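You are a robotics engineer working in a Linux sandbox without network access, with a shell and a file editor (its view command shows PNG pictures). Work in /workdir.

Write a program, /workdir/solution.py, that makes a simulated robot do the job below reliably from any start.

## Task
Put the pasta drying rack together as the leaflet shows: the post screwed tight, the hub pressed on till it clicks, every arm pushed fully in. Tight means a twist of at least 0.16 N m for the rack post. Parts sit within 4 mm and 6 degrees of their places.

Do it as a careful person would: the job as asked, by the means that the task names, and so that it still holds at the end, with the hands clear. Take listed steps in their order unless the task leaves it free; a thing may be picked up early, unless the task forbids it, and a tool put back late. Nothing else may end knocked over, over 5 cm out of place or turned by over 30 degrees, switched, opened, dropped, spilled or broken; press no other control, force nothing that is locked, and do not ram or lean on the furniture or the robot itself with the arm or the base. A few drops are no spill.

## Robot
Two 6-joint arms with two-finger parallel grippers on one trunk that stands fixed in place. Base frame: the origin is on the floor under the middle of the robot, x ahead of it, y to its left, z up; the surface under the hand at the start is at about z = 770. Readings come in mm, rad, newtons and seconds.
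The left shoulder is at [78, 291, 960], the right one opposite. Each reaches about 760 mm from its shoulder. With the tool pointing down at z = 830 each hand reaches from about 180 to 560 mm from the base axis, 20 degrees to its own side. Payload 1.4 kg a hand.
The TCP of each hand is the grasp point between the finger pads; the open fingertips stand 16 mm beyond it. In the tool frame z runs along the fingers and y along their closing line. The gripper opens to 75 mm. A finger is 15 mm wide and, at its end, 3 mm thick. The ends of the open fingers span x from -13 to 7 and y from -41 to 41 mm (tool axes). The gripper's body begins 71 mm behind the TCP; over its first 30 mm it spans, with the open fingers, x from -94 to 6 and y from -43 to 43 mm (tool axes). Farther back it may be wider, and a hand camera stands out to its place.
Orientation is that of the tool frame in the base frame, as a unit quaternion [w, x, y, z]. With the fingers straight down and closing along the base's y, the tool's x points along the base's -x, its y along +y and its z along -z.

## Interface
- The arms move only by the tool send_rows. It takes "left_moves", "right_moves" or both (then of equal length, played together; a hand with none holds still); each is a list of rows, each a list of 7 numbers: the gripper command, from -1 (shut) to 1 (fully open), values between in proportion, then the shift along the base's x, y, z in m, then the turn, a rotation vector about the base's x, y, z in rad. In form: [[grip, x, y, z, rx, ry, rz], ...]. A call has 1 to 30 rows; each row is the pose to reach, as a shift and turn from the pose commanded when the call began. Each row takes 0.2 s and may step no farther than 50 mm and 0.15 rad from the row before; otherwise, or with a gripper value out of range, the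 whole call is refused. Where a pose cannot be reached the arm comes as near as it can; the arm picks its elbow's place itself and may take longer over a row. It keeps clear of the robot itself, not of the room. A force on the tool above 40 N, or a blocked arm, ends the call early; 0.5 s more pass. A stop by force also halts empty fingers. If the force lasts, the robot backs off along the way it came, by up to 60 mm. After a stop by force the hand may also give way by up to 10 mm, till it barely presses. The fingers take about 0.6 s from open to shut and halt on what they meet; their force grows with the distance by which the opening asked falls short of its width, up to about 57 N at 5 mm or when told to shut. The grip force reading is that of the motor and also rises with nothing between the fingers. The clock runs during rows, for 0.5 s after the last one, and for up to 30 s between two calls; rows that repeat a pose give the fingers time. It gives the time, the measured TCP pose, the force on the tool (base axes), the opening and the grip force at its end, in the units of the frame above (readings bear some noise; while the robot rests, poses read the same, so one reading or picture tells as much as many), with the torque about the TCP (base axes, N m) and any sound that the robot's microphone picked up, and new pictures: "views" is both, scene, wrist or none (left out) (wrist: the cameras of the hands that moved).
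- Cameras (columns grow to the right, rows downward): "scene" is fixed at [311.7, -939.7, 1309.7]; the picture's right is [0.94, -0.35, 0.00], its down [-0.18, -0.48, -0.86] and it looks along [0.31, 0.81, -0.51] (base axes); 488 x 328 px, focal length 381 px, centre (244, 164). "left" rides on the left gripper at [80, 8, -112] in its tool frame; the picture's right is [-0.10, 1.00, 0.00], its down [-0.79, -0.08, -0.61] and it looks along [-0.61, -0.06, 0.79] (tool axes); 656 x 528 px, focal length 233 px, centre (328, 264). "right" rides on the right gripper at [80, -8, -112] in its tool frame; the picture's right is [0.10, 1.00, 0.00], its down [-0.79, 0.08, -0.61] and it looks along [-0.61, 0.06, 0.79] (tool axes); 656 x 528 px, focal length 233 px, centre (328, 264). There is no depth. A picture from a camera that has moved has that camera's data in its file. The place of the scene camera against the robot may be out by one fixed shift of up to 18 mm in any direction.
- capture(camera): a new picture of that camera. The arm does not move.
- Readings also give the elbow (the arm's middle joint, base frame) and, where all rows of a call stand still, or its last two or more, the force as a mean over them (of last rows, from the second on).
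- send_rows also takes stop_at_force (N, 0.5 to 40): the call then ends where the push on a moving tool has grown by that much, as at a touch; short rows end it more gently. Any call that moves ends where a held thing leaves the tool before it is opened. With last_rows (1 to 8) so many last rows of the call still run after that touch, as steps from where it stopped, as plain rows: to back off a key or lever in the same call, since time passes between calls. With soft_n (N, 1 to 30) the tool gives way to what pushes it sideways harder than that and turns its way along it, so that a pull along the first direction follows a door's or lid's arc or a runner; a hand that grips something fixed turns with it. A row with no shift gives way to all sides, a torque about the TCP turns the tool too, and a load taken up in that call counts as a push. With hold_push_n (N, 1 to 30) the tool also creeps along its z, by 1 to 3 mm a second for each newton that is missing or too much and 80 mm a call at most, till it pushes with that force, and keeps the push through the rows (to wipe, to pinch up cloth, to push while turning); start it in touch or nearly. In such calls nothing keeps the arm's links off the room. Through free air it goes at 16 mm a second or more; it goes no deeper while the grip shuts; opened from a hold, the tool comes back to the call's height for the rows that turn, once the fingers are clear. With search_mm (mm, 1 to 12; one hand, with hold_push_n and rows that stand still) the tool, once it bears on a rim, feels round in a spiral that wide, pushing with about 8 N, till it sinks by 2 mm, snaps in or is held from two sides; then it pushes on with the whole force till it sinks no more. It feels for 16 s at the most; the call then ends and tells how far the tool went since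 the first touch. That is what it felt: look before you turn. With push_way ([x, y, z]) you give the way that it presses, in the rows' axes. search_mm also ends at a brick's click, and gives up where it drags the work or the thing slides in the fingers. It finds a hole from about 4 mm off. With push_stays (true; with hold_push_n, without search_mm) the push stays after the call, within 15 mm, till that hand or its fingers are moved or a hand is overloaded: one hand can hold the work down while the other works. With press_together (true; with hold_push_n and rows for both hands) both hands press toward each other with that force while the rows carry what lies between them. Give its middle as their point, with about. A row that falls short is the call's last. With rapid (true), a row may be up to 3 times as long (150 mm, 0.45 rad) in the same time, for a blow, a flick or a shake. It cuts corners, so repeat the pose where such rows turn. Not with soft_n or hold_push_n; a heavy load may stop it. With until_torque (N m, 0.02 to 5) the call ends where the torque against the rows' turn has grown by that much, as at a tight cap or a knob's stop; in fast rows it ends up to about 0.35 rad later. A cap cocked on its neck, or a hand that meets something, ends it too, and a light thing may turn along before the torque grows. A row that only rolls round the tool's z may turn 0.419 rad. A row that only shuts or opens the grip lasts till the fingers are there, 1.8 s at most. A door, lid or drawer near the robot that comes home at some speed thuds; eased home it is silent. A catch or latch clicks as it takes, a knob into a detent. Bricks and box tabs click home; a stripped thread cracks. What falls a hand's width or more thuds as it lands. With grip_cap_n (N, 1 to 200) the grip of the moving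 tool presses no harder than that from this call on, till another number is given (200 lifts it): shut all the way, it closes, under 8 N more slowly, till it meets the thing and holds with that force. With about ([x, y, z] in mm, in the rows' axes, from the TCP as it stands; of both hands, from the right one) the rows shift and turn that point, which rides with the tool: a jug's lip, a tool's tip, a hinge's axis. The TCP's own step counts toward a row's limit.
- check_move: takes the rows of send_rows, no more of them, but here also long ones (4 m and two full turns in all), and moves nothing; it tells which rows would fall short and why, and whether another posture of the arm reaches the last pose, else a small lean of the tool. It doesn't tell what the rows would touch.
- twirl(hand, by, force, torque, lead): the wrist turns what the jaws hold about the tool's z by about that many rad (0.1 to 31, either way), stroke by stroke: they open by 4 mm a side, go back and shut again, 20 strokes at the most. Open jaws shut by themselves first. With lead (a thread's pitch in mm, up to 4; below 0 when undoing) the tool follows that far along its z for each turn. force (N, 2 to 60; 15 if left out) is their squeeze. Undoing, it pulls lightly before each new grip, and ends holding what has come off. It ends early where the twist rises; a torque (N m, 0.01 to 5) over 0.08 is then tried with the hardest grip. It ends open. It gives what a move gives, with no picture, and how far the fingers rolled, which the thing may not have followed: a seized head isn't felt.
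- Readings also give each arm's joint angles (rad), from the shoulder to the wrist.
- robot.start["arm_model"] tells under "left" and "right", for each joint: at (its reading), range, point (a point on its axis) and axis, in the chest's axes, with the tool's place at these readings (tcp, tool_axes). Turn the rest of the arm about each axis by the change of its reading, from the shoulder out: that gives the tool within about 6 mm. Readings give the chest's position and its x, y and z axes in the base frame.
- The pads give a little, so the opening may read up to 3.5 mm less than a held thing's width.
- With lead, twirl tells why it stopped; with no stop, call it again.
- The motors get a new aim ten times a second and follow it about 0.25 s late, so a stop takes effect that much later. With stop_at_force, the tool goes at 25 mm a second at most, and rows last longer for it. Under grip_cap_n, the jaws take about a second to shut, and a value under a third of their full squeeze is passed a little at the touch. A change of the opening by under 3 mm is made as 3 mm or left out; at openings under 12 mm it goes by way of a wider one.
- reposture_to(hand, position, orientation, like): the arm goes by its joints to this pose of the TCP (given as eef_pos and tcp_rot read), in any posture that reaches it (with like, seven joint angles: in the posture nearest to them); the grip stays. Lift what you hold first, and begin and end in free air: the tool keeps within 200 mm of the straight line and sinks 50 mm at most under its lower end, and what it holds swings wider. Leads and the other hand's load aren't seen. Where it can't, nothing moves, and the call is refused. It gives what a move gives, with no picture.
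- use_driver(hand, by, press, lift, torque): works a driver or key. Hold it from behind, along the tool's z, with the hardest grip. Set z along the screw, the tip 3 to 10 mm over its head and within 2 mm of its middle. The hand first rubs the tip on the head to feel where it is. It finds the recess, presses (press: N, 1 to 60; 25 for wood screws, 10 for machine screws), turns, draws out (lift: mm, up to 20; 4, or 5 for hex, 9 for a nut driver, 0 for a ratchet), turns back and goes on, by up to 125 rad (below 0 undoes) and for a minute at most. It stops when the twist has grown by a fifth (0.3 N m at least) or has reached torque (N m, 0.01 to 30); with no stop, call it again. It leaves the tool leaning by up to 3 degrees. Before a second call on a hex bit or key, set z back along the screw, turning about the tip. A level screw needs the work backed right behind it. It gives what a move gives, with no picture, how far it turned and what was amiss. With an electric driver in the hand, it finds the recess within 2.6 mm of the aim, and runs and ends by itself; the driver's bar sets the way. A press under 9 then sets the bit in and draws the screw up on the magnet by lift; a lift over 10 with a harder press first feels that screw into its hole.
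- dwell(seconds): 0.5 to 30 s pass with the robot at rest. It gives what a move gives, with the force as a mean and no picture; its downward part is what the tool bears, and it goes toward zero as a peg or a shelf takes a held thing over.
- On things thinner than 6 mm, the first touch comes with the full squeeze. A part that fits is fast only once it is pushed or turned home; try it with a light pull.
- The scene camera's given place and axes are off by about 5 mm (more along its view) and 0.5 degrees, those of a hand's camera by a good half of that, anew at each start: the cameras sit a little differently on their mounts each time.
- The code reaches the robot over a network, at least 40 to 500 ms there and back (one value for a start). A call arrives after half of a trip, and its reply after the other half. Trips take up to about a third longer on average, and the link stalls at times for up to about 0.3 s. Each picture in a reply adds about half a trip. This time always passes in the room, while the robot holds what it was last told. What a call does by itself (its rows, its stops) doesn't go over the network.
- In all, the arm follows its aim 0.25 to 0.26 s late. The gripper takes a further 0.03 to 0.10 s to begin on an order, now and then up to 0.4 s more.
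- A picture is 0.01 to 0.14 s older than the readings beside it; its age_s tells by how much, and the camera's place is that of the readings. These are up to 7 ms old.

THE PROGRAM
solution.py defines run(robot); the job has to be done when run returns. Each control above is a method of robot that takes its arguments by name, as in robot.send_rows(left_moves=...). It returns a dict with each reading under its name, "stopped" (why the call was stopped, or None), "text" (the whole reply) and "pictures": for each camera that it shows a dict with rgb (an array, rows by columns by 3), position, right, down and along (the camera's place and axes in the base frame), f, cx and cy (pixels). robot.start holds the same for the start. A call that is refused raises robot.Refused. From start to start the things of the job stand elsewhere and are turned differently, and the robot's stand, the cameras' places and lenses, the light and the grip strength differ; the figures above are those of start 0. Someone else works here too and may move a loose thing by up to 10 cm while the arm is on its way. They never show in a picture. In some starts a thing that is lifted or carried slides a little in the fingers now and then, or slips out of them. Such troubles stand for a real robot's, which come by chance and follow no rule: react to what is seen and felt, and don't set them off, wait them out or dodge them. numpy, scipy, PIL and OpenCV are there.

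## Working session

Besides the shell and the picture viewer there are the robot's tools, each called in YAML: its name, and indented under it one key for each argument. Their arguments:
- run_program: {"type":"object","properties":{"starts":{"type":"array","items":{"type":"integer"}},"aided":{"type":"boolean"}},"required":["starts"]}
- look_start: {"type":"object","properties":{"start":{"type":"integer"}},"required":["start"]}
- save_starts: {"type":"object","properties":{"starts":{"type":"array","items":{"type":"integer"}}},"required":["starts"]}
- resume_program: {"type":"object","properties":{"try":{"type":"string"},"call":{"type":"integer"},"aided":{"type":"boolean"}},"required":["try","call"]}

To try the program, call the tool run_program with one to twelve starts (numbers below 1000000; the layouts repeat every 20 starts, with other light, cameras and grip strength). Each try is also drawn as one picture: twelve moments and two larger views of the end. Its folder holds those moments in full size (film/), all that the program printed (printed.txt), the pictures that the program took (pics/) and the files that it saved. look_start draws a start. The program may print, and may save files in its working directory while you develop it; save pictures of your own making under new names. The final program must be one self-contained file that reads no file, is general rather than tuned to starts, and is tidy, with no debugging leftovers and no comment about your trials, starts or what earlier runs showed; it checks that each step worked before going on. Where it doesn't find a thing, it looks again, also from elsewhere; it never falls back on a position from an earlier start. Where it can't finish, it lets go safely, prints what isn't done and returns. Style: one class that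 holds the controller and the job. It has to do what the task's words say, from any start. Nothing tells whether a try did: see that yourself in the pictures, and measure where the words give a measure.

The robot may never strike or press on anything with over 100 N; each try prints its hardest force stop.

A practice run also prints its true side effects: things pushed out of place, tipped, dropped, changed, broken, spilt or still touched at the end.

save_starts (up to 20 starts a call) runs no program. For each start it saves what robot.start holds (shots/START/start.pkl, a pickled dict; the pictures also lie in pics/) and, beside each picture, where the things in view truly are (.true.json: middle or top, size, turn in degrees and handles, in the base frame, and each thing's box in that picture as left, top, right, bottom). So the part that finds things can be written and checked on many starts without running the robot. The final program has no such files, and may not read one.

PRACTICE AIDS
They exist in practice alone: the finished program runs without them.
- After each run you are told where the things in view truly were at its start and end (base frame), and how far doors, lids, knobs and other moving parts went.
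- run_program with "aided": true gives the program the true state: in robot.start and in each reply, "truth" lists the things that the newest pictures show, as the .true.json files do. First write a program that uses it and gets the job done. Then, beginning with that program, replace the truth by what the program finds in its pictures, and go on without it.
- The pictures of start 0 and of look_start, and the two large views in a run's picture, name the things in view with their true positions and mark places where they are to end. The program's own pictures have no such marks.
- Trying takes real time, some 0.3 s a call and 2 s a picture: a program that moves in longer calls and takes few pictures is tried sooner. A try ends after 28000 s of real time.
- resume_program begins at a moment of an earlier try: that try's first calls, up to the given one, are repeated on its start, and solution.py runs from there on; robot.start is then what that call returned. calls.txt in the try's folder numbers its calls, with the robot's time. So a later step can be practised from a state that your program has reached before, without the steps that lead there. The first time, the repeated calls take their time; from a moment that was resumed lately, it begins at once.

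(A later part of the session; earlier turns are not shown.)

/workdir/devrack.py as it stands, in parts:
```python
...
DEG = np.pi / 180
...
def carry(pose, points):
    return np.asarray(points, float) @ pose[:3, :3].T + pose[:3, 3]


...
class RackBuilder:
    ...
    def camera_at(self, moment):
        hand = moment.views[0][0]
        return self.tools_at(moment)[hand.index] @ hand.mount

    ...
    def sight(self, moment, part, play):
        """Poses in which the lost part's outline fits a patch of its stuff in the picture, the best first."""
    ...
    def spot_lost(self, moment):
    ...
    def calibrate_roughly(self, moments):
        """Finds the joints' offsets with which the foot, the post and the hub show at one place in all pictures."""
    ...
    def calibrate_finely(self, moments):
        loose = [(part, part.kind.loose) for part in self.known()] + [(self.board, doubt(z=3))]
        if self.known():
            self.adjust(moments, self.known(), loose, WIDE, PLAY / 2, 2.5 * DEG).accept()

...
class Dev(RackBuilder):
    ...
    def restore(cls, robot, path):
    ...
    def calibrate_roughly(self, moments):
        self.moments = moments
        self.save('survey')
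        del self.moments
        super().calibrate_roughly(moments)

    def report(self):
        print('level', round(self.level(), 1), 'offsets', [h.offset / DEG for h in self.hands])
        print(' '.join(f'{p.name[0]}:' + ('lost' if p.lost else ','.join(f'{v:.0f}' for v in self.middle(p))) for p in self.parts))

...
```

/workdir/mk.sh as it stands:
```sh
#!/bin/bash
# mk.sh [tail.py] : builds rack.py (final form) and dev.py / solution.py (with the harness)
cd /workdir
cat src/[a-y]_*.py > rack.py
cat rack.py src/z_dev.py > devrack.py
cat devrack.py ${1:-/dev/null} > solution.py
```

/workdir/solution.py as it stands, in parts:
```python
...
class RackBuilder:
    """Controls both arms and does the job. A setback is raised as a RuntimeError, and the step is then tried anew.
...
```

```bash
cd /workdir && sed -n 1,250p src/g_job.py
```

```text
    # ------------------------------------------------------------ picking up and joining

    def close_on(self, hand, width):
        self.set_opening(hand, 0.0)
        if abs(self.gap(hand) - width) > 3.5:
            raise RuntimeError(f"the {hand.name} fingers stand {self.gap(hand):.1f} mm apart instead of {width:.1f}")

    def grasp(self, hand, part, grip):
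        """Closes the hand on the part; the grip is the tool's pose in the part."""
        def above(height):
            return shifted(self.pose(part) @ grip, Z * height)

        self.set_opening(hand, part.kind.opening)
        self.travel(hand, above(42))
        self.confirm([hand], [(part, part.kind.loose)], WIDE)
        self.land(hand, above(14), -Z)
        self.confirm([hand], [(part, part.kind.loose / 3)])
        self.land(hand, above(0), -Z)
        self.close_on(hand, part.kind.width)
        self.attach(part, hand)

    def fetch(self, hand, part, grip):
        part.home = part.local
        self.grasp(hand, part, grip)
        self.move(hand, shifted(self.tool(hand), Z * 40))
        self.confirm([hand], [(part, part.kind.slip)], WIDE)

    def put_down(self, hand):
        """Lays the held part back where it was taken from."""
        part = self.held(hand)
        goal = self.tool(hand, self.solve(hand, self.board.local @ part.home @ inverse(part.local))[0])
        lowest = carry_beads(goal @ part.local, part.kind.beads)[:, 2].min()
        goal = shifted(goal, Z * (carry_beads(self.board.local @ part.home, part.kind.beads)[:, 2].min() - lowest))
        self.travel(hand, shifted(goal, Z * 40))
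        self.move(hand, goal, pace=10)
        self.set_opening(hand, part.kind.opening)
        part.parent, part.local, part.troubles = self.board, part.home, 0
        self.move(hand, shifted(self.tool(hand), Z * 45))

    def mouth(self, seat):
        return self.pose(self.owner(seat)) @ seat.mouth

    def owner(self, seat):
        return self.foot if seat is STUD else self.post if seat is TENON else self.hub

    def depth(self, part):
        return -carry(inverse(self.mouth(part.seat)), self.pose(part)[:3, 3])[2]

    def presenting(self, hand, local, mouth, height):
        """The tool's pose that puts a part, held in that way, on the mouth's axis and so far before it."""
        axes = tool_frame(ZERO, bearing(mouth[:3, 3] - hand.base), 45 * DEG)[:3, :3]
        axes = turn_onto(axes @ local[:3, 2], mouth[:3, 2]) @ axes
        return frame(carry(mouth, Z * height) - axes @ local[:3, 3], axes)

    def suits(self, hand, part, grip, mouth):
        """Whether the hand can take the part by that grip, and bring it to the mouth."""
        tool, room = self.pose(part) @ grip, self.clearance(hand, [part, self.other(hand)], part.kind.opening)
        goals = [self.presenting(hand, inverse(grip), mouth, height) for height in (30, -15)]
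        return room(tool) > 0 and self.can_reach(hand, tool, shifted(tool, Z * 40), *goals)

    def rod_grip(self, distance, pitch, sense, lift):
        """The grip on a lying rod so far from its origin, heading along its z (sense 1) or against it."""
        return inverse(rod_frame(ZERO, 0.0)) @ tool_frame(X * distance + Z * lift, 0.0 if sense > 0 else np.pi, pitch * DEG)

    def observe(self, hand, target, stances):
        """Brings a free hand to where its camera sees the target."""
        pose = self.viewpoint(hand, target, stances)
        if pose is None:
            raise RuntimeError(f"the {hand.name} hand finds no place to look from")
        self.travel(hand, pose)

    def look_at_joint(self, part, share, widths=NEAR):
        """The (part, doubt) pairs and the other terms of a look with both cameras at a part near its seat."""
        return self.hands, [(part, share * part.kind.slip), (self.foot, share * doubt(5, 5, 0, 0, 0, 3))], widths, self.rack() + [part]

    def push(self, hand, forces):
        """Pushes the held part into its seat with each force in turn, and yields its depth after each.

        A hand that holds the rack pushes back, so that the rack doesn't tip.
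        """
        part, holder = self.held(hand), self.other(hand)
        mouth, rest = self.mouth(part.seat), self.joints(holder)
        for force in forces:
            joints = self.reach(hand, self.presenting(hand, part.local, mouth, -3 - min(self.depth(part), part.seat.depth)))
            lead = self.give(hand, joints, -force * mouth[:3, 2], point=part.local[:3, 3])
            tracks = [(hand, [self.neutral(hand, joints) + hand.fix + lead] * 2)]
            if holder.hold:
                tracks.append((holder, [rest + self.give(holder, rest, 0.8 * force * mouth[:3, 2])] * 2))
            if not self.play(*tracks, may_stop=True):
                return
            yield self.depth(part)

    def ease(self, hand):
        self.relax(*[one for one in self.hands if one is hand or one.hold])

    def enter(self, hand, seat, forces, stances=()):
        """Lines the held part up with the seat and starts it in, with no more than the given forces."""
        part = self.held(hand)
        part.seat = seat

        def before(height, aside=ZERO):
            return self.presenting(hand, part.local, self.mouth(seat) @ frame(aside), height)

        self.travel(hand, before(30))
        if stances:
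            self.observe(self.other(hand), self.mouth(seat)[:3, 3], stances)
        self.confirm(*self.look_at_joint(part, 1.0, WIDE))
        self.land(hand, before(16), -self.mouth(seat)[:3, 2])
        for aside in [ZERO] * 3 + [1.2 * heading(angle * DEG) for angle in (0, 180, 90, 270)]:
            way = -self.mouth(seat)[:3, 2]
            self.land(hand, before(5, aside), way)
            planned = self.tool(hand, self.reach(hand, before(5)))
            self.confirm(*self.look_at_joint(part, 0.25))
            if length(before(5)[:3, 3] - planned[:3, 3]) > 4:
                continue
            self.land(hand, before(1, aside), way, beyond=3.5)
            if any(depth > 4.5 for depth in self.push(hand, forces)):
                return
            self.ease(hand)
            self.move(hand, before(10))
        raise RuntimeError(f"the {part.name} does not go into its seat")

    def release(self, hand):
        """Leaves the held part in its seat, and draws the hand back."""
        part = self.held(hand)
        self.ease(hand)
        self.attach(part, self.owner(part.seat))
        self.set_opening(hand, part.kind.opening + 10)
        self.withdraw(hand, 55)

    # ------------------------------------------------------------ turning the rack

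    def centre(self):
        return self.pose(self.foot)[:3, 3]

    def around(self, hold, yaw, shift=ZERO):
        return tool_frame(self.centre() + shift + Z * hold.height, yaw, hold.pitch)

    def span(self, hand, hold, shift=ZERO):
        """The yaws, in rising order, at which the hand can hold the rack."""
        room, middle, yaws = self.clearance(hand, [self.foot, self.post, self.hub]), bearing(self.centre() - hand.base), []
        for angles in (range(0, 75, 5), range(-5, -75, -5)):
            for yaw in middle + np.array(angles) * DEG:
                pose = self.around(hold, yaw, shift)
                if room(pose) < 5 or not self.can_reach(hand, pose):
                    break
                yaws.append(yaw)
        if len(yaws) < 3:
            raise RuntimeError(f"the {hand.name} hand has no room to turn the rack")
        return sorted(yaws)

    def swing(self, hand, hold, yaw, shift=ZERO, **wrench):
        start = yaw_of(self.tool(hand))
        shares = np.linspace(0, 1, int(abs(wrap(yaw - start)) / (7.4 * DEG)) + 2)[1:]
        self.move(hand, *[self.around(hold, start + wrap(yaw - start) * share, shift * share) for share in shares], pace=60, **wrench)

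    def see_rack(self, hands, widths=NEAR):
        self.confirm(hands, [(self.foot, doubt(4, 4, 0, 0, 0, 5 * self.hub.fast))], widths)

    def take_hold(self, hand, hold, yaw):
        """Closes the hand on the rack at that yaw."""
        self.set_opening(hand, 62.0)
        if not hand.hold:
            entries = [self.around(hold, one) for one in sorted(self.span(hand, hold), key=lambda one: abs(one - yaw))]
            entries = [shifted(pose, -50 * pose[:3, 2]) for pose in entries]
            self.travel(hand, next((pose for pose in entries if self.can_reach(hand, pose)), entries[0]))
            self.see_rack([hand], WIDE)
            self.move(hand, self.around(hold, yaw_of(self.tool(hand))), pace=15)
        hand.hold, hand.fix = hold, None
        self.swing(hand, hold, yaw)
        self.see_rack([hand], WIDE)
        for _ in range(2):
            if length(self.tool(hand)[:3, 3] - self.around(hold, yaw)[:3, 3]) > 4:
                self.land(hand, self.around(hold, yaw), self.tool(hand)[:3, 2])
        self.close_on(hand, hold.width)

    def stroke(self, hand, yaw, shift=ZERO):
        """Turns the post clockwise till the hand is at the yaw, and returns the twist that it met.

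        Once the post is tight the foot turns along, and while it does, it can be led aside by the shift.
        """
        hold, before = hand.hold, self.tool(hand)
        wrench = dict(force=Z * hold.lift + shift / 25, torque=-Z * FOOT_TORQUE) if self.post.fast else dict(force=-Z * 1.5)
        self.swing(hand, hold, yaw, shift, **wrench)
        twist = -self.twist(hand)
        self.relax(hand)
        if self.post.fast or twist > TIGHT:
            after = self.tool(hand)
            self.foot.local = nudged(self.foot.local, np.r_[after[:2, 3] - before[:2, 3], ZERO, wrap(yaw_of(after) - yaw_of(before))])
        return twist

    def let_go(self, hand):
        if hand.hold:
            self.set_opening(hand, 70.0)
            hand.hold = None
            self.withdraw(hand, 55)

    def retire(self, hand):
        self.let_go(hand)
        self.park(hand)

    def place_for_rack(self, cost):
        """The cheapest place to which the foot can slide without leaving the board or meeting anything."""
        free = cv2.dilate(self.board.area, np.ones((9, 9), np.uint8))
        loose = [carry_beads(self.pose(part), part.kind.beads) for part in self.known() if part.parent is self.board and part is not self.foot]
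        for ball in np.vstack(loose + self.board.cradles):
            cv2.circle(free, cells_of(ball[:3]).round().astype(int).tolist(), int(ball[3] / CELL) + 1, 0, -1)
        room = cv2.distanceTransform(free, cv2.DIST_L2, 5) * CELL
        least = np.min([sample(room, cells_of(self.centre() + share * (PLAN - self.centre()))) for share in (0.3, 0.55, 0.8, 1)], axis=0)
        reaches = [np.linalg.norm(PLAN[..., :2] - hand.base[:2], axis=2) for hand in self.hands]
        total = cost(*reaches) + 5 * np.maximum(FOOT_RADIUS + 8 - least, 0)
        return PLAN[np.unravel_index(total.argmin(), total.shape)] + Z * self.level()

    def walk(self, goal):
        """Moves the rack by turning it with the hand's middle led toward the goal, stroke by stroke."""
        hand = self.by_distance((self.centre() + goal) / 2)[0]
        for _ in range(8):
            way = goal - self.centre()
            if length(way) < 16:
                break
            self.retire(self.other(hand))
            shift = way / np.ceil(length(way) / 65)
            self.take_hold(hand, POST_HOLD, self.span(hand, POST_HOLD)[-1])
            self.stroke(hand, self.span(hand, POST_HOLD, shift)[2], shift)
        self.let_go(hand)

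    # ------------------------------------------------------------ the steps of the leaflet

    def need(self, *parts):
        if any(part.lost for part in parts):
            raise RuntimeError(f"the {next(part for part in parts if part.lost).name} has not been found")

    def carrier(self, part, seat, grips):
        """The hand that holds the part; if none does yet, the nearest that has a suitable grip fetches it."""
        if part.parent is self.board:
            choices = ((hand, grip) for hand in self.by_distance(self.centre()) for grip in grips(hand))
            hand, grip = next((pair for pair in choices if self.suits(pair[0], part, pair[1], self.mouth(seat))), (None, None))
            if hand is None:
                raise RuntimeError(f"no hand can take the {part.name} as it lies")
            self.retire(self.other(hand))
            self.fetch(hand, part, grip)
        return part.parent

    def stand_post(self):
        self.need(self.foot, self.post)
        hand = self.carrier(self.post, STUD, lambda hand: [self.rod_grip(distance, pitch, 1, 0.0)
                                                           for pitch in (90, 86, 82) for distance in (88, 80, 96)])
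        self.enter(hand, STUD, (1, 2, 3), STUD_STANCES)
        for _ in self.push(hand, (2, 3)):
            pass
```

```bash
cd /workdir && sed -n 251,480p src/g_job.py
```

```text
        self.ease(hand)
        self.confirm(*self.look_at_joint(self.post, 0.25))
        if self.depth(self.post) < 5:
            raise RuntimeError("the post has not gone onto the stud")
        self.post.parent, self.post.local = self.foot, STUD.mouth @ frame(-Z * self.depth(self.post))
        self.set_opening(hand, 62.0)
        hand.hold = POST_HOLD

    def screw_post(self):
        self.need(self.foot)
        hand = self.by_distance(self.centre())[0]
        self.retire(self.other(hand))
        for _ in range(20):
            yaws = self.span(hand, POST_HOLD)
            self.take_hold(hand, POST_HOLD, yaws[-1])
            twist = self.stroke(hand, yaws[1])
            self.post.local = frame(Z * max(POST_SEAT, self.post.local[2, 3] - 0.4))
            if twist > TIGHT:
                break
        else:
            raise RuntimeError("the post does not tighten")
        self.set_opening(hand, 62.0)
        self.swing(hand, POST_HOLD, yaws[-1])
        self.observe(self.other(hand), self.mouth(STUD)[:3, 3], STUD_STANCES)
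        self.confirm([self.other(hand)], [(self.foot, doubt(5, 5)), (self.post, doubt(z=2))], WIDE)
        if self.depth(self.post) < STUD.depth - 1.5:
            raise RuntimeError("the post is not yet down on the foot")
        self.post.local, self.post.fast = frame(Z * POST_SEAT), True

    def seat_hub(self):
        """The hub takes a firm push, which an arm can give only near its shoulder, so the rack is first brought there."""
        self.need(self.foot, self.hub)
        if self.hub.parent is self.board:
            self.walk(self.place_for_rack(lambda *reaches: np.abs(np.minimum(*reaches) - PRESS_REACH) + 0.3 * np.maximum(*reaches)))
        hand = self.carrier(self.hub, TENON, lambda hand: [
            inverse(self.pose(self.hub)) @ self.facing(hand, carry(self.pose(self.hub), Z * KNOB_GRIP), (0, 0, pitch), outward)
            for pitch in (56, 48, 40, 30) for outward in (0, -20, 20)])
        self.enter(hand, TENON, (1.5, 3, 5), TENON_STANCES)
        self.press_hub(hand)

    def press_hub(self, hand):
        self.heard = ""
        for _ in self.push(hand, np.arange(6, 27, 2)):
            if self.heard:
                break
        self.release(hand)
        self.hub.local = frame(Z * self.hub.local[2, 3], turn(Z * bearing(self.hub.local[:3, 0])))
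        self.confirm(self.hands, [(self.hub, doubt(0, 0, 2, 0, 0, 3)), (self.foot, doubt(3, 3))], WIDE, self.rack())
        if not self.heard or self.depth(self.hub) < TENON.depth - 1.5:
            raise RuntimeError("the hub has not clicked home")
        self.hub.local[2, 3], self.hub.fast = POST_SHOULDER, True

    def press_hub_again(self):
        """Presses a hub that is on the tenon but not home, with the steepest grip that the hand has there."""
        self.need(self.foot)
        hand = self.by_distance(self.centre())[0]
        yaw = bearing(self.centre() - hand.base)
        holds = [Record(height=KNOB_HOLD.height + 1, pitch=pitch * DEG, width=KNOB_HOLD.width) for pitch in range(66, 30, -3)]
        self.observe(self.other(hand), self.mouth(TENON)[:3, 3], TENON_STANCES)
        self.take_hold(hand, KNOB_HOLD, yaw)
        self.take_hold(hand, next((hold for hold in holds if self.can_reach(hand, self.around(hold, yaw))), KNOB_HOLD), yaw)
        hand.hold, hand.fix = None, np.zeros(6)
        self.attach(self.hub, hand)
        self.press_hub(hand)

    def place_rack(self):
        """Brings the rack to where both hands reach it well, and where its arms won't hang over the loose ones."""
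        self.need(self.foot)
        lying = [self.middle(arm) for arm in self.arms if not arm.lost]
        nearest = np.min([np.linalg.norm(PLAN[..., :2] - place[:2], axis=2) for place in lying], axis=0, initial=1000)
        goal = self.place_for_rack(lambda *reaches: np.maximum(*reaches) + 2 * np.maximum(WORK_REACH - np.minimum(*reaches), 0)
                                   + np.maximum(HUB_FLAT + ARM_LENGTH - ARM_DEPTH - nearest, 0))
        self.walk(goal)
        self.work_place = goal

    def toward(self, hand):
        """The direction from the rack in which the hand works at the hub."""
        return bearing(hand.base - self.centre()) - hand.side * OUTWARD

    def open_holes(self):
        """The holes that may be filled next: one cross is finished before the other is begun."""
        filled = [arm.seat for arm in self.arms if arm.parent is self.hub]
        free = [hole for hole in HOLES if hole not in filled]
        return [hole for hole in free if filled and hole.cross == filled[0].cross] or free

    def bring_hole(self, hand, holes):
        """Has the other hand turn the rack till one of the holes faces this hand, and keep hold of it."""
        def ahead(hole):
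            return (bearing(self.mouth(hole)[:3, 2]) - self.toward(hand) + 15 * DEG) % (2 * np.pi) - 15 * DEG

        holder = self.other(hand)
        self.retire(hand)
        for _ in range(8):
            hole, yaws = min(holes, key=ahead), self.span(holder, KNOB_HOLD)
            steady = np.clip(wrap(self.toward(holder) + np.pi), yaws[0], yaws[-1])
            if ahead(hole) > 9 * DEG:
                self.take_hold(holder, KNOB_HOLD, min(steady + ahead(hole), yaws[-1]))
                shift = np.clip(self.work_place - self.centre(), -12, 12)
                self.stroke(holder, max(yaw_of(self.tool(holder)) - ahead(hole), yaws[0]), shift)
                self.see_rack([holder], WIDE)
            elif holder.hold and holder.opening == 0 and abs(yaw_of(self.tool(holder)) - steady) < 12 * DEG:
                return hole
            else:
                self.take_hold(holder, KNOB_HOLD, steady)
                self.relax(holder)
        raise RuntimeError("the rack does not turn as it should")

    def choose_arm(self):
        """The loose arm nearest to the rack that a hand can take and bring to the hub, with that hand and its grip."""
        lying = [arm for arm in self.arms if arm.parent is self.board and not arm.lost]
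        lying.sort(key=lambda arm: level_distance(self.middle(arm), self.centre()) + 200 * bool(self.by_distance(self.middle(arm))[0].hold))
        for rank, pitch, arm in product((0, 1), (45, 52, 38), lying):
            hand = self.by_distance(self.middle(arm))[rank]
            grip = self.rod_grip(ARM_GRIP, pitch, -1, max(4.0, 17.5 - self.middle(arm)[2] + self.level()))
            mouth = frame(self.pose(self.hub)[:3, 3], turn(Z * self.toward(hand))) @ HOLES[0].mouth
            for _ in range(2):
                arm.local = arm.local @ frame(Z * ARM_LENGTH, turn(X * np.pi))
                if self.suits(hand, arm, grip, mouth):
                    return arm, hand, grip
        raise RuntimeError("no hand can take a loose arm as it lies" if lying else "an arm has not been found")

    def fit_arm(self):
        self.need(self.foot)
        arm = next((arm for arm in self.arms if arm.parent in self.hands), None)
        arm, hand, grip = (arm, arm.parent, None) if arm else self.choose_arm()
        hole = self.bring_hole(hand, self.open_holes())
        if arm.parent is self.board:
            self.fetch(hand, arm, grip)
        self.enter(hand, hole, (3, 5, 7, 8.5))
        self.push_arm(hand)

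    def push_arm(self, hand):
        arm, last = self.held(hand), 0.0
        for force, depth in zip(ARM_FORCES, self.push(hand, ARM_FORCES)):
            if force >= 11 and depth > ARM_DEPTH - 1 and depth < last + 0.5:
                break
            last = depth
        self.release(hand)
        self.confirm(self.hands, [(arm, doubt(2, 1, 2, 1, 1.5)), (self.foot, doubt(3, 3, 0, 0, 0, 2))], WIDE, self.rack())
        if self.depth(arm) < ARM_DEPTH - 1.3:
            raise RuntimeError(f"the {arm.name} is not fully in")
        arm.fast = True

    def push_arm_again(self):
        self.need(self.foot)
        arm = next(arm for arm in self.arms if arm.parent is self.hub and not arm.fast)
        hand = min(self.hands, key=lambda hand: (bearing(self.mouth(arm.seat)[:3, 2]) - self.toward(hand) + 15 * DEG) % (2 * np.pi))
        self.bring_hole(hand, [arm.seat])
        self.grasp(hand, arm, self.rod_grip(ARM_GRIP, 45, -1, 4.0))
        self.push_arm(hand)

    def inspect(self):
        """Lets go of the finished rack and checks every arm once more with both cameras."""
        for hand in self.hands:
            self.let_go(hand)
        for hand in self.hands:
            self.observe(hand, self.mouth(TENON)[:3, 3], RACK_STANCES)
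        self.see_rack(self.hands, WIDE)
        unseen = self.look(self.hands, [(self.foot, doubt(1, 1, 0, 0, 0, 1))] + [(arm, doubt(1, 1, 2, 1, 1)) for arm in self.arms])
        for arm in self.arms:
            arm.fast = arm in unseen or self.depth(arm) > ARM_DEPTH - 3
        self.inspected = all(arm.fast for arm in self.arms)

    # ------------------------------------------------------------ the whole job

    def next_step(self):
        if self.board.area is None:
            return self.survey
        if not self.post.fast:
            return self.screw_post if self.post.parent is self.foot else self.stand_post
        if not self.hub.fast:
            return self.press_hub_again if self.hub.parent is self.post else self.seat_hub
        if self.work_place is None:
            return self.place_rack
        if any(arm.parent is self.hub and not arm.fast for arm in self.arms):
            return self.push_arm_again
        if not all(arm.fast for arm in self.arms):
            return self.fit_arm
        return None if self.inspected else self.inspect

    def recover(self, keep=True):
        """After a setback: takes both hands off the work, and looks for what has been lost."""
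        for hand in self.hands:
            part = self.held(hand)
            if part and self.gap(hand) < part.kind.width - 4:
                self.attach(part, self.board)
                part.lost, part.troubles = True, 0
            elif part and part.seat and self.is_in_seat(part):
                self.release(hand)
        for hand in sorted(self.hands, key=lambda hand: bool(hand.hold)):
            part = self.held(hand)
            if part:
                part.troubles += 1
                if part.troubles > 1 or not keep:
                    self.put_down(hand)
            elif not hand.hold:
                self.set_opening(hand, max(hand.opening, self.gap(hand) + 20 * (hand.opening == 0), 38.0))
            self.retire(hand)
        if keep:
            self.search()

    def is_in_seat(self, part):
        x, y, z = carry(inverse(self.mouth(part.seat)), self.pose(part)[:3, 3])
        return np.hypot(x, y) < 6 and -30 < z < -6

    def run(self):
        setbacks, shaken = 0, False
        while self.next_step() and setbacks < MOST_SETBACKS:
            try:
                if shaken:
                    shaken = False
                    self.recover()
                self.next_step()()
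            except (RuntimeError, self.robot.Refused) as trouble:
                print(f"Setback: {trouble}.")
                setbacks, shaken = setbacks + 1, True
        self.finish()

    def finish(self):
        """Leaves both hands empty and clear, and tells how far the job has come."""
        for _ in range(3):
            try:
                self.recover(keep=False)
                break
            except (RuntimeError, self.robot.Refused) as trouble:
                print(f"Setback while letting go: {trouble}.")
        undone = [part.name for part in self.parts[1:] if not part.fast]
        print("Not fitted: " + ", ".join(undone) + "." if undone else "The rack is put together.")
```

```bash
cd /workdir && cat > src/h_run.py <<'EOF'


def run(robot):
    RackBuilder(robot).run()
EOF
./mk.sh tmp/t_full.py && python3 -c "import solution" && tail -5 solution.py && nproc
```

```text
MOST_SETBACKS = 2

def run(robot):
    Dev(robot).run()
2
```

run_program:
  starts: [1,3]

```text
start 1: the program ran to its end; ended at 299 s after 130 calls; force stops 0; side effects: none; picture: runs/029_start1/film.png
truly, at the start (base frame, mm): rack arm middle [520.0, 109.0, 793.0], turned -90.0 degrees; rack arm middle [520.0, -391.0, 793.0], turned -90.0 degrees; rack arm middle [520.0, 154.0, 793.0], turned -90.0 degrees; rack arm middle [520.0, -436.0, 793.0], turned -90.0 degrees; rack arm middle [520.0, 199.0, 793.0], turned -90.0 degrees; rack arm middle [520.0, -481.0, 793.0], turned -90.0 degrees; rack arm middle [520.0, 244.0, 793.0], turned -90.0 degrees; rack arm middle [520.0, -526.0, 793.0], turned -90.0 degrees; rack post middle [553.0, -327.0, 801.0], turned -90.0 degrees; rack hub middle [510.0, 32.0, 806.0], turned -90.0 degrees;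 tea towel middle [514.0, 450.0, 771.0], its own corners [[719.0, 292.0, 771.0], [721.0, 593.0, 771.0], [318.0, 602.0, 771.0], [316.0, 300.0, 771.0]], 100% lying open
truly, at the end (base frame, mm): rack arm middle [520.0, 110.0, 793.0], turned -90.0 degrees; rack arm middle [520.0, -390.0, 793.0], turned -90.0 degrees; rack arm middle [520.0, 155.0, 793.0], turned -90.0 degrees; rack arm middle [520.0, -435.0, 793.0], turned -90.0 degrees; rack arm middle [520.0, 200.0, 793.0], turned -90.0 degrees; rack arm middle [520.0, -480.0, 793.0], turned -90.0 degrees; rack arm middle [520.0, 245.0, 793.0], turned -90.0 degrees; rack arm middle [520.0, -525.0, 793.0], turned -90.0 degrees; rack post middle [534.0, -324.0, 801.0], turned -90.0 degrees; rack hub middle [510.0, 32.0, 806.0], turned -90.0 degrees; tea towel middle [514.0, 450.0, 771.0], its own corners [[719.0, 292.0, 771.0], [721.0, 593.0, 771.0], [318.0, 602.0, 771.0], [316.0, 300.0, 771.0]], 100% lying open; green work board middle [570.0, -140.0, 783.0], turned -90.0 degrees
5, 0.2] 
  [56] land r [-0.3 -0.2 -0.6]
  [58] push 1:3.1 2:4.6
  [60] push 2:4.9 3:5.5
  [62] look lr x3  post:0.91 [ 0. -0.  0. -0.  0.  0.] AT [-0.1  0.5 -4.9] tilt [ 0.4 -0.3] foot:0.85 [ 0.  0.  0.  0.  0. -0.] slack [0.6, 0.3] 
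    ['stand_post:1240'] call 62
Setback: the post has not gone onto the stud.
== stand_post call 64 t 154.5 rack [ 640.26 -128.86  780.23]
  [67] look lr x3  post:0.80 [ -0.   -0.1 -14.1  -0.1   0.1   0. ] AT [-1.6 -2.2 15.7] tilt [0.2 0.2] foot:0.83 [-0.4  0.3  0.   0.   0.   0. ] slack [0.5, 0.2] 
  [68] land r [-0.1 -0.  -1.1]
  [69] land r [0.4 0.7 9.4]
  [70] look lr x3  post:0.85 [-0.1  0.1 -2.5  0.2  1.2  0. ] AT [-1.1 -1.6  9.8] tilt [0.1 0.1] foot:0.83 [-0.1  0.1  0.   0.   0.   0. ] slack [0.5, 0.3] 
  [71] land r [ 1.4 -1.3 12. ]
  [74] push 1:-10.2 2:-9.8 3:-9.6
  [77] land r [ 1.2 -1.3  4.9]
  [78] look lr x3  post:0.83 [-0.1  0.  -0.   0.   0.7  0. ] AT [-1.  -1.4 10.2] tilt [0.1 0.1] foot:0.86 [ 0.  -0.1  0.   0.   0.   0. ] slack [0.5, 0.2] 
  [79] land r [ 1.1 -1.  12.2]
  [82] push 1:-10.6 2:-10.3 3:-9.7
  [85] land r [ 1.  -1.3  5. ]
  [86] look lr x3  post:0.84 [-0.1 -0.  -0.   0.   0.7  0. ] AT [-0.9 -1.4  9.3] tilt [0.1 0. ] foot:0.88 [ 0. -0.  0.  0.  0.  0.] slack [0.5, 0.3] 
  [87] land r [ 1.2 -0.8 11.4]
  [90] push 1:-9.8 2:-9.6 3:-9.0
  [93] land r [ 0.4 -1.9  4.3]
  [94] look lr x3  post:0.81 [-0.1  0.  -0.   0.   0.7  0. ] AT [-1.  -1.4  8.9] tilt [ 0.1 -0. ] foot:0.87 [ 0.  -0.1  0.   0.   0.   0. ] slack [0.5, 0.3] 
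  [95] land r [ 1.2 -2.1 11. ]
  [98] push 1:-9.2 2:-8.9 3:-8.6
  [101] land r [ 1.9 -0.7  3.8]
  [102] look lr x3  post:0.82 [-0.1  0.  -0.  -0.   0.9  0. ] AT [-0.8 -1.1  9. ] tilt [0. 0.] foot:0.89 [ 0.1 -0.3  0.   0.   0.   0. ] slack [0.5, 0.3] 
  [103] land r [ 1.4  0.1 11.2]
  [106] push 1:-9.4 2:-9.0 3:-8.8
  [109] land r [ 1.6 -1.3  4.1]
  [110] look lr x3  post:0.82 [-0.1 -0.  -0.   0.1  0.7  0. ] AT [-0.9 -1.2  9.6] tilt [0.1 0. ] foot:0.85 [ 0.1 -0.1  0.   0.   0.   0. ] slack [0.5, 0.2] 
  [111] land r [ 1.5 -1.7 11.7]
  [114] push 1:-9.9 2:-9.5 3:-9.1
  [117] land r [-0.2 -0.7  4.4]
  [118] look lr x3  post:0.80 [-0.2  0.   0.   0.   1.4  0. ] AT [-1.1 -1.4  9.4] tilt [0.1 0.1] foot:0.89 [ 0.1 -0.   0.   0.   0.   0. ] slack [0.5, 0.2] 
  [119] land r [ 0.4 -1.1 11.4]
  [122] push 1:-9.8 2:-9.4 3:-8.9
    ['stand_post:1234', 'enter:1107'] call 124
Setback: the post does not go into its seat.
Not fitted: post, hub, arm 1, arm 2, arm 3, arm 4, arm 5, arm 6, arm 7, arm 8.

start 3: the program ran to its end; ended at 155 s after 53 calls; force stops 0; side effects: none; picture: runs/029_start3/film.png
truly, at the start (base frame, mm): rack arm middle [520.0, 109.0, 793.0], turned -90.0 degrees; rack arm middle [520.0, -391.0, 793.0], turned -90.0 degrees; rack arm middle [520.0, 154.0, 793.0], turned -90.0 degrees; rack arm middle [520.0, -436.0, 793.0], turned -90.0 degrees; rack arm middle [520.0, 199.0, 793.0], turned -90.0 degrees; rack arm middle [520.0, -481.0, 793.0], turned -90.0 degrees; rack arm middle [520.0, 244.0, 793.0], turned -90.0 degrees; rack arm middle [520.0, -526.0, 793.0], turned -90.0 degrees; rack post middle [553.0, -327.0, 801.0], turned -90.0 degrees; rack hub middle [510.0, 32.0, 806.0], turned -90.0 degrees; tea towel middle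 [514.0, 450.0, 771.0], its own corners [[719.0, 292.0, 771.0], [721.0, 593.0, 771.0], [318.0, 602.0, 771.0], [316.0, 300.0, 771.0]], 100% lying open
truly, at the end (base frame, mm): rack arm middle [520.0, 109.0, 793.0], turned -90.0 degrees; rack arm middle [520.0, -391.0, 793.0], turned -90.0 degrees; rack arm middle [520.0, 154.0, 793.0], turned -90.0 degrees; rack arm middle [520.0, -436.0, 793.0], turned -90.0 degrees; rack arm middle [520.0, 199.0, 793.0], turned -90.0 degrees; rack arm middle [520.0, -481.0, 793.0], turned -90.0 degrees; rack arm middle [520.0, 244.0, 793.0], turned -90.0 degrees; rack arm middle [520.0, -526.0, 793.0], turned -90.0 degrees; rack post middle [557.0, -326.0, 801.0], turned -90.0 degrees; rack hub middle [510.0, 32.0, 806.0], turned -90.0 degrees; tea towel middle [514.0, 450.0, 771.0], its own corners [[719.0, 292.0, 771.0], [721.0, 593.0, 771.0], [318.0, 602.0, 771.0], [316.0, 300.0, 771.0]], 100% lying open; green work board middle [570.0, -140.0, 783.0], turned -90.0 degrees
== survey call 0 t 0.0 rack None
level 781.2 offsets [array([ 0.28, -2.31,  1.74,  0.36, -1.58,  3.69]), array([ 6.11,  0.87, -1.59,  0.27, -0.49, -1.38])]
f:633,-73,791 p:559,-271,804 h:478,81,801 a:479,188,794 a:478,144,795 a:481,233,797 a:464,283,790 a:539,-339,793 a:544,-385,793 a:550,-430,793 a:555,-476,792
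== stand_post call 16 t 36.4 rack [632.98 -72.68 781.22]
  [19] look r x3  post:0.93 [ 0.9 -0.3 -0.5 -0.4 -0.2 -0. ] slack [0.7] 
  [20] land r [-0.4  0.2 -4.9]
  [21] look r x3  post:0.93 [ 0.5  0.2 -0.  -0.1 -0.1 -0. ] slack [0.7] 
  [22] land r [1.7 0.4 4.9]
  [25] look r x3  post:0.88 [ 0.3  0.2 -0.2  0.1 -0.3 -0. ] slack [0.7] 
  [28] look lr x3  post:0.61 [ 0.5  0.1  0.3  0.3 -1.9 -0. ] AT [ 2.   8.7 21. ] tilt [-0.4 -0.5] foot:0.32 [-3.4 -4.9  0.   0.   0.   0. ] slack [0.3, 0.2] LOST
    ['stand_post:1234', 'enter:1093', 'confirm:872'] call 28
Setback: the foot is not seen where it should be.
== stand_post call 48 t 140.6 rack [632.45 -78.61 781.22]
    ['stand_post:1231', 'need:1217'] call 48
Setback: the foot has not been found.
Not fitted: post, hub, arm 1, arm 2, arm 3, arm 4, arm 5, arm 6, arm 7, arm 8.
```

```bash
cd /workdir && head -40 runs/029_start1/printed.txt | cut -c1-220 && ls runs/029_start3 runs/029_start3/pics | head -70 && cat lk.py && cat z.py
```

```text
== survey call 0 t 0.0 rack None
level 780.2 offsets [array([-1.63,  0.46,  0.13,  1.59, -1.28, -1.03]), array([ 1.14, -0.1 , -0.01, -0.88,  1.1 ,  2.53])]
f:641,-130,790 p:555,-319,802 h:510,40,799 a:515,252,792 a:516,207,793 a:517,162,793 a:518,117,793 a:527,-384,794 a:528,-429,795 a:532,-476,790 a:532,-524,787
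== stand_post call 16 t 37.7 rack [ 640.87 -130.36  780.23]
  [19] look r x3  post:0.93 [ 1.  -0.8 -0.1 -0.1  0.1  0. ] slack [0.5] 
  [20] land r [-1.2 -0.7 -1.6]
  [21] look r x3  post:0.93 [ 0.2 -0.2 -0.  -0.  -0.   0. ] slack [0.6] 
  [22] land r [ 0.9 -0.1  0.9]
  [25] look r x3  post:0.89 [ 0.3 -0.  -0.3 -0.1  0.   0. ] slack [0.5] 
  [28] look lr x3  post:0.91 [ 1.3  0.2  0.1 -0.   0.1  0. ] AT [ 1.7  2.2 27.6] tilt [ 0.4 -0.7] foot:0.89 [0.6 1.5 0.  0.  0.  0. ] slack [0.6, 0.1] 
  [29] land r [ 0.3 -2.  -1.9]
  [30] land r [-0.2  0.5  1. ]
  [31] look lr x3  post:0.90 [ 0.1  0.  -0.   0.  -0.  -0. ] AT [-0.   0.3  6.9] tilt [-0.  -0.2] foot:0.87 [ 0.1 -0.1  0.   0.   0.  -0. ] slack [0.5, 0.2] 
  [32] land r [-0.   0.1  0.3]
  [35] push 1:2.4 2:3.8 3:4.3
  [38] land r [ 0.2  0.3 -1.1]
  [39] look lr x3  post:0.89 [ 0.1  0.   0.   0.  -0.3 -0. ] AT [ 0.6 -0.2  3.6] tilt [-0.1  0.2] foot:0.84 [ 0.1 -0.   0.   0.   0.  -0. ] slack [0.5, 0.2] 
  [40] land r [0.6 0.2 3.9]
  [43] push 1:-1.5 2:-1.1 3:-0.5
  [46] land r [-0.  -0.2  0.7]
  [47] look lr x3  post:0.90 [-0.   0.1 -3.  -0.  -0.1 -0. ] AT [-0.2  0.   2.7] tilt [-0.  0.] foot:0.86 [ 0.1 -0.1  0.   0.   0.   0. ] slack [0.5, 0.2] 
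  [48] land r [-0.7  0.6  2. ]
  [51] push 1:0.4 2:0.6 3:1.3
  [54] land r [-0.5  0.1 -1.3]
  [55] look lr x3  post:0.92 [ 0.   0.  -2.3 -0.  -0.1 -0. ] AT [1.5 1.2 1.1] tilt [-0.2 -0.1] foot:0.86 [ 0.1 -0.   0.   0.   0.  -0. ] slack [0.5, 0.2] 
  [56] land r [-0.3 -0.2 -0.6]
  [58] push 1:3.1 2:4.6
  [60] push 2:4.9 3:5.5
  [62] look lr x3  post:0.91 [ 0. -0.  0. -0.  0.  0.] AT [-0.1  0.5 -4.9] tilt [ 0.4 -0.3] foot:0.85 [ 0.  0.  0.  0.  0. -0.] slack [0.6, 0.3] 
    ['stand_post:1240'] call 62
Setback: the post has not gone onto the stud.
== stand_post call 64 t 154.5 rack [ 640.26 -128.86  780.23]
  [67] look lr x3  post:0.80 [ -0.   -0.1 -14.1  -0.1   0.1   0. ] AT [-1.6 -2.2 15.7] tilt [0.2 0.2] foot:0.83 [-0.4  0.3  0.   0.   0.   0. ] slack [0.5, 0.2] 
  [68] land r [-0.1 -0.  -1.1]
  [69] land r [0.4 0.7 9.4]
  [70] look lr x3  post:0.85 [-0.1  0.1 -2.5  0.2  1.2  0. ] AT [-1.1 -1.6  9.8] tilt [0.1 0.1] foot:0.83 [-0.1  0.1  0.   0.   0.   0. ] slack [0.5, 0.3] 
  [71] land r [ 1.4 -1.3 12. ]
  [74] push 1:-10.2 2:-9.8 3:-9.6
  [77] land r [ 1.2 -1.3  4.9]
  [78] look lr x3  post:0.83 [-0.1  0.  -0.   0.   0.7  0. ] AT [-1.  -1.4 10.2] tilt [0.1 0.1] foot:0.86 [ 0.  -0.1  0.   0.   0.   0. ] slack [0.5, 0.2] 
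runs/029_start3:
c0000_survey.snap
c0016_stand_post.snap
c0048_stand_post.snap
calls.txt
film
film.png
l0019.snap
l0021.snap
l0025.snap
l0028.snap
pics
printed.txt
solution.py
survey.snap

runs/029_start3/pics:
000_left.json
000_left.png
000_right.json
000_right.png
000_scene.json
000_scene.png
005_left.json
005_left.png
007_left.json
007_left.png
010_left.json
010_left.png
014_right.json
014_right.png
017_right.json
017_right.png
019_right.json
019_right.png
025_right.json
025_right.png
028_right.json
028_right.png
033_right.json
033_right.png
037_left.json
037_left.png
037_right.json
037_right.png
044_left.json
044_left.png
048_left.json
048_left.png
052_left.json
052_left.png
056_left.json
056_left.png
060_left.json
060_left.png
064_left.json
064_left.png
"""lk.py run call [crop-radius] : redo a look offline and draw the fitted edges"""
import sys,glob
from devrack import *
from PIL import Image
def load(run,call):
    f=glob.glob(f'/workdir/runs/{run}*/l{int(call):04d}.snap')[0]
    s=Dev.restore(None,f); s.save=lambda n:0; s.play=lambda *a,**k:0
    return s
def draw(s,hands,parts,focus=None,rad=90,S=3,dots=True):
    m=RackBuilder.shoot(s,*hands); tools=s.tools_at(m); ims=[]
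    for h,v in m.views:
        back=inverse(tools[h.index]@h.mount); allp=parts+[p for p in s.known() if p not in parts]
        poses=back@np.array([s.pose(p,tools) for p in allp]+tools)
        body,pts,found,n,clear,w=mark_edges(v,[p.kind.shape for p in allp]+m.grippers,poses,len(parts),2)
        uv=project(np.einsum('nij,nj->ni',poses[body,:3,:3],pts)+poses[body,:3,3],v.f,v.centre)
        ok=(np.abs(np.sum((uv-found)*n,1))<1)&(clear>.3)
        im=cv2.resize(s.now['pictures'][h.name]['rgb'].astype(np.uint8),None,fx=S,fy=S,interpolation=cv2.INTER_CUBIC)
        if dots:
          for p,g in zip(uv,ok): cv2.circle(im,tuple(((p+0.5)*S*16-8).astype(int).tolist()),14,(0,0,255) if g else (255,0,0),-1,cv2.LINE_AA,4)
        if focus is not None:
            c=np.clip(project(carry(back,focus),v.f,v.centre),rad,v.size-rad); im=im[int((c[1]-rad)*S):int((c[1]+rad)*S),int((c[0]-rad)*S):int((c[0]+rad)*S)]
        ims.append(im)
    return ims
def tile(ims,out='tmp/a.png',W=1400):
    x=y=h=w=0;pos=[]
    for im in ims:
        if x+im.shape[1]>W and x: x=0;y+=h;h=0
        pos.append((x,y));x+=im.shape[1];h=max(h,im.shape[0]);w=max(w,x)
    o=Image.new('RGB',(w,y+h))
    for im,p in zip(ims,pos):o.paste(Image.fromarray(im),p)
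    o.save(out)
if __name__=='__main__':
    ims=[]; rad=int(sys.argv[2])
    for a in sys.argv[3:]:
        s=load(sys.argv[1],a); s.n=int(a); hands,loose,widths,measured=s.spec
        loose=[(next(q for q in s.parts if q.name==p.name),d) for p,d in loose]
        s.look(hands,loose,widths,measured); p=loose[-1][0] if loose[-1][0] is not s.foot else loose[0][0]
        focus=s.pose(p)[:3,3] if p.seat else s.middle(p)
        if p is s.foot and s.hub.parent is s.post: focus=s.middle(s.hub)
        ims+=draw(s,hands,measured or s.known(),focus if rad else None,rad,max(1,round(230/rad)) if rad else 1)
    tile(ims)
#!/usr/bin/env python3
# z.py out.png file[:x0,y0,x1,y1[:scale]] ... : tiles crops in rows of at most 1400 px
import sys
from PIL import Image
ims=[]
for a in sys.argv[2:]:
    p=a.split(':'); im=Image.open(sorted(__import__("glob").glob(p[0]))[-1]).convert('RGB')
    if len(p)>1 and p[1]: im=im.crop(tuple(map(int,p[1].split(','))))
    if len(p)>2: s=float(p[2]); im=im.resize((int(im.width*s),int(im.height*s)),Image.BICUBIC)
    ims.append(im)
x=y=h=W=0;pos=[]
for im in ims:
    if x+im.width>1400 and x: x=0;y+=h;h=0
    pos.append((x,y));x+=im.width;h=max(h,im.height);W=max(W,x)
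o=Image.new('RGB',(W,y+h))
for im,p in zip(ims,pos):o.paste(im,p)
o.save(sys.argv[1])
```

```bash
cd /workdir && python3 z.py tmp/a.png runs/029_start3/pics/005_left.png::0.7 runs/029_start3/pics/007_left.png::0.7 runs/029_start3/pics/010_left.png::0.7 runs/029_start3/pics/014_right.png::0.7 runs/029_start3/pics/017_right.png::0.7 runs/029_start3/pics/019_right.png::0.7
cat > sv.py <<'EOF'
"""sv.py run... : redo the survey offline"""
import sys,glob,time
from devrack import *
TRUTH={'foot':[638,-140],'post':[553,-327],'hub':[510,32]}
def survey(f,verbose=False):
    s=Dev.restore(None,f); s.save=lambda n:0; moments=s.moments
    t=time.process_time()
    if verbose:
        for part in (s.foot,s.post,s.hub):
            for k,m in enumerate(moments):
                for one in s.sight(m,part,3*DEG): print(part.name,k,round(float(one.share),2),carry(s.camera_at(m),one.seen).round())
    RackBuilder.calibrate_roughly(s,moments); s.report()
    s.calibrate_finely(moments); s.report()
    for moment in moments[::3] + moments[1::3] + moments[2::3]: s.spot_lost(moment)
    s.calibrate_finely(moments); s.report(); print('cpu',time.process_time()-t)
    return s,moments
if __name__=='__main__':
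    for a in sys.argv[1:]:
        for f in sorted(glob.glob(f'/workdir/runs/{a}*/survey.snap')):
            print(f); survey(f,True)
EOF
python3 sv.py 029_start3
```

```text
/workdir/runs/029_start3/survey.snap
foot 3 0.75 [ 655. -135.  778.]
foot 4 0.78 [ 653. -145.  783.]
post 0 0.62 [632.  43. 795.]
post 0 0.56 [632.  49. 795.]
post 1 0.57 [657.  26. 800.]
post 1 0.56 [643. -77. 790.]
post 3 0.9 [ 549. -330.  802.]
post 3 0.76 [ 553. -330.  800.]
post 3 0.64 [ 726. -265.  800.]
post 3 0.59 [ 726. -257.  800.]
post 4 0.61 [740. -92. 786.]
hub 0 0.59 [462.  34. 779.]
hub 1 0.56 [499.  67. 775.]
hub 3 0.84 [515.  30. 797.]
hub 3 0.83 [515.  30. 797.]
hub 4 0.81 [513.  30. 800.]
hub 4 0.81 [513.  30. 800.]
hub 4 0.81 [513.  30. 800.]
level 779.0 offsets [array([ 0.6 , -0.51, -0.76,  2.03, -0.02,  4.53]), array([ 7.36, -0.1 ,  0.04, -1.37,  0.3 , -0.56])]
f:639,-63,789 p:560,-268,798 h:478,84,799 a:lost a:lost a:lost a:lost a:lost a:lost a:lost a:lost
level 780.7 offsets [array([ 0.06, -0.54,  0.15,  0.51, -1.63,  2.84]), array([ 6.1 ,  0.95, -1.33, -0.21, -0.59, -1.05])]
f:633,-72,791 p:559,-270,802 h:479,82,801 a:lost a:lost a:lost a:lost a:lost a:lost a:lost a:lost
level 781.2 offsets [array([ 0.28, -2.31,  1.74,  0.36, -1.58,  3.69]), array([ 6.11,  0.87, -1.59,  0.27, -0.49, -1.38])]
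f:633,-73,791 p:559,-271,804 h:478,81,801 a:479,188,794 a:478,144,795 a:481,233,797 a:464,283,790 a:539,-339,793 a:544,-385,793 a:550,-430,793 a:555,-476,792
cpu 12.980321712
```

View /workdir/tmp/a.png

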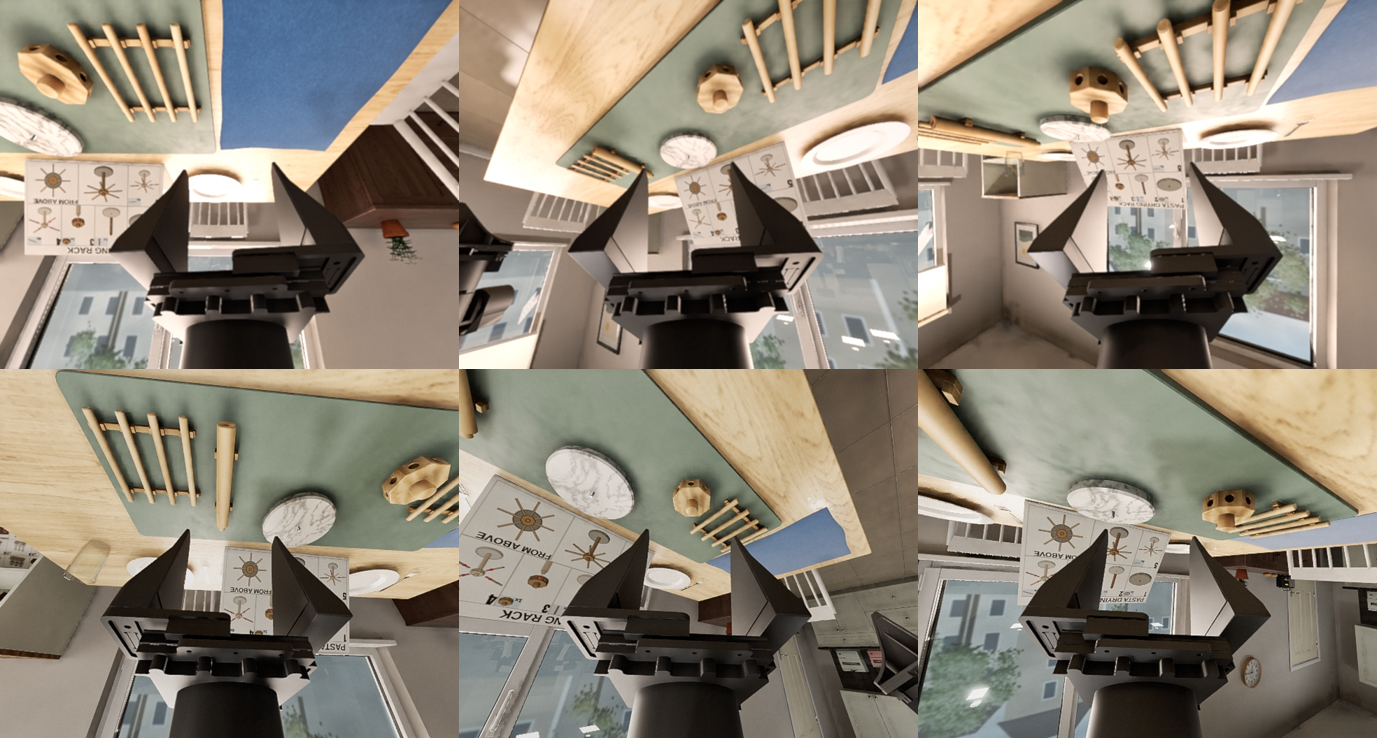

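```bash
cd /workdir && ls runs/*/survey.snap; cat tmp/t_survey.py; python3 lk.py 029_start1 80 62 67 70 && cp tmp/a.png tmp/b.png
```

```text
runs/006_start0/survey.snap
runs/027_start1/survey.snap
runs/028_start1/survey.snap
runs/029_start1/survey.snap
runs/029_start3/survey.snap

def run(robot):
    s = Dev(robot)
    s.survey()
    s.report()
    print('t', s.now['t'])
  [62] look lr x3  post:0.91 [ 0. -0.  0. -0.  0.  0.] AT [-0.1  0.5 -4.9] tilt [ 0.4 -0.3] foot:0.85 [ 0.  0.  0.  0.  0. -0.] slack [0.6, 0.3] 
  [67] look lr x3  post:0.80 [ -0.   -0.1 -14.1  -0.1   0.1   0. ] AT [-1.6 -2.2 15.7] tilt [0.2 0.2] foot:0.83 [-0.4  0.3  0.   0.   0.   0. ] slack [0.5, 0.2] 
  [70] look lr x3  post:0.85 [-0.1  0.1 -2.5  0.2  1.2  0. ] AT [-1.1 -1.6  9.8] tilt [0.1 0.1] foot:0.83 [-0.1  0.1  0.   0.   0.   0. ] slack [0.5, 0.3] 
```

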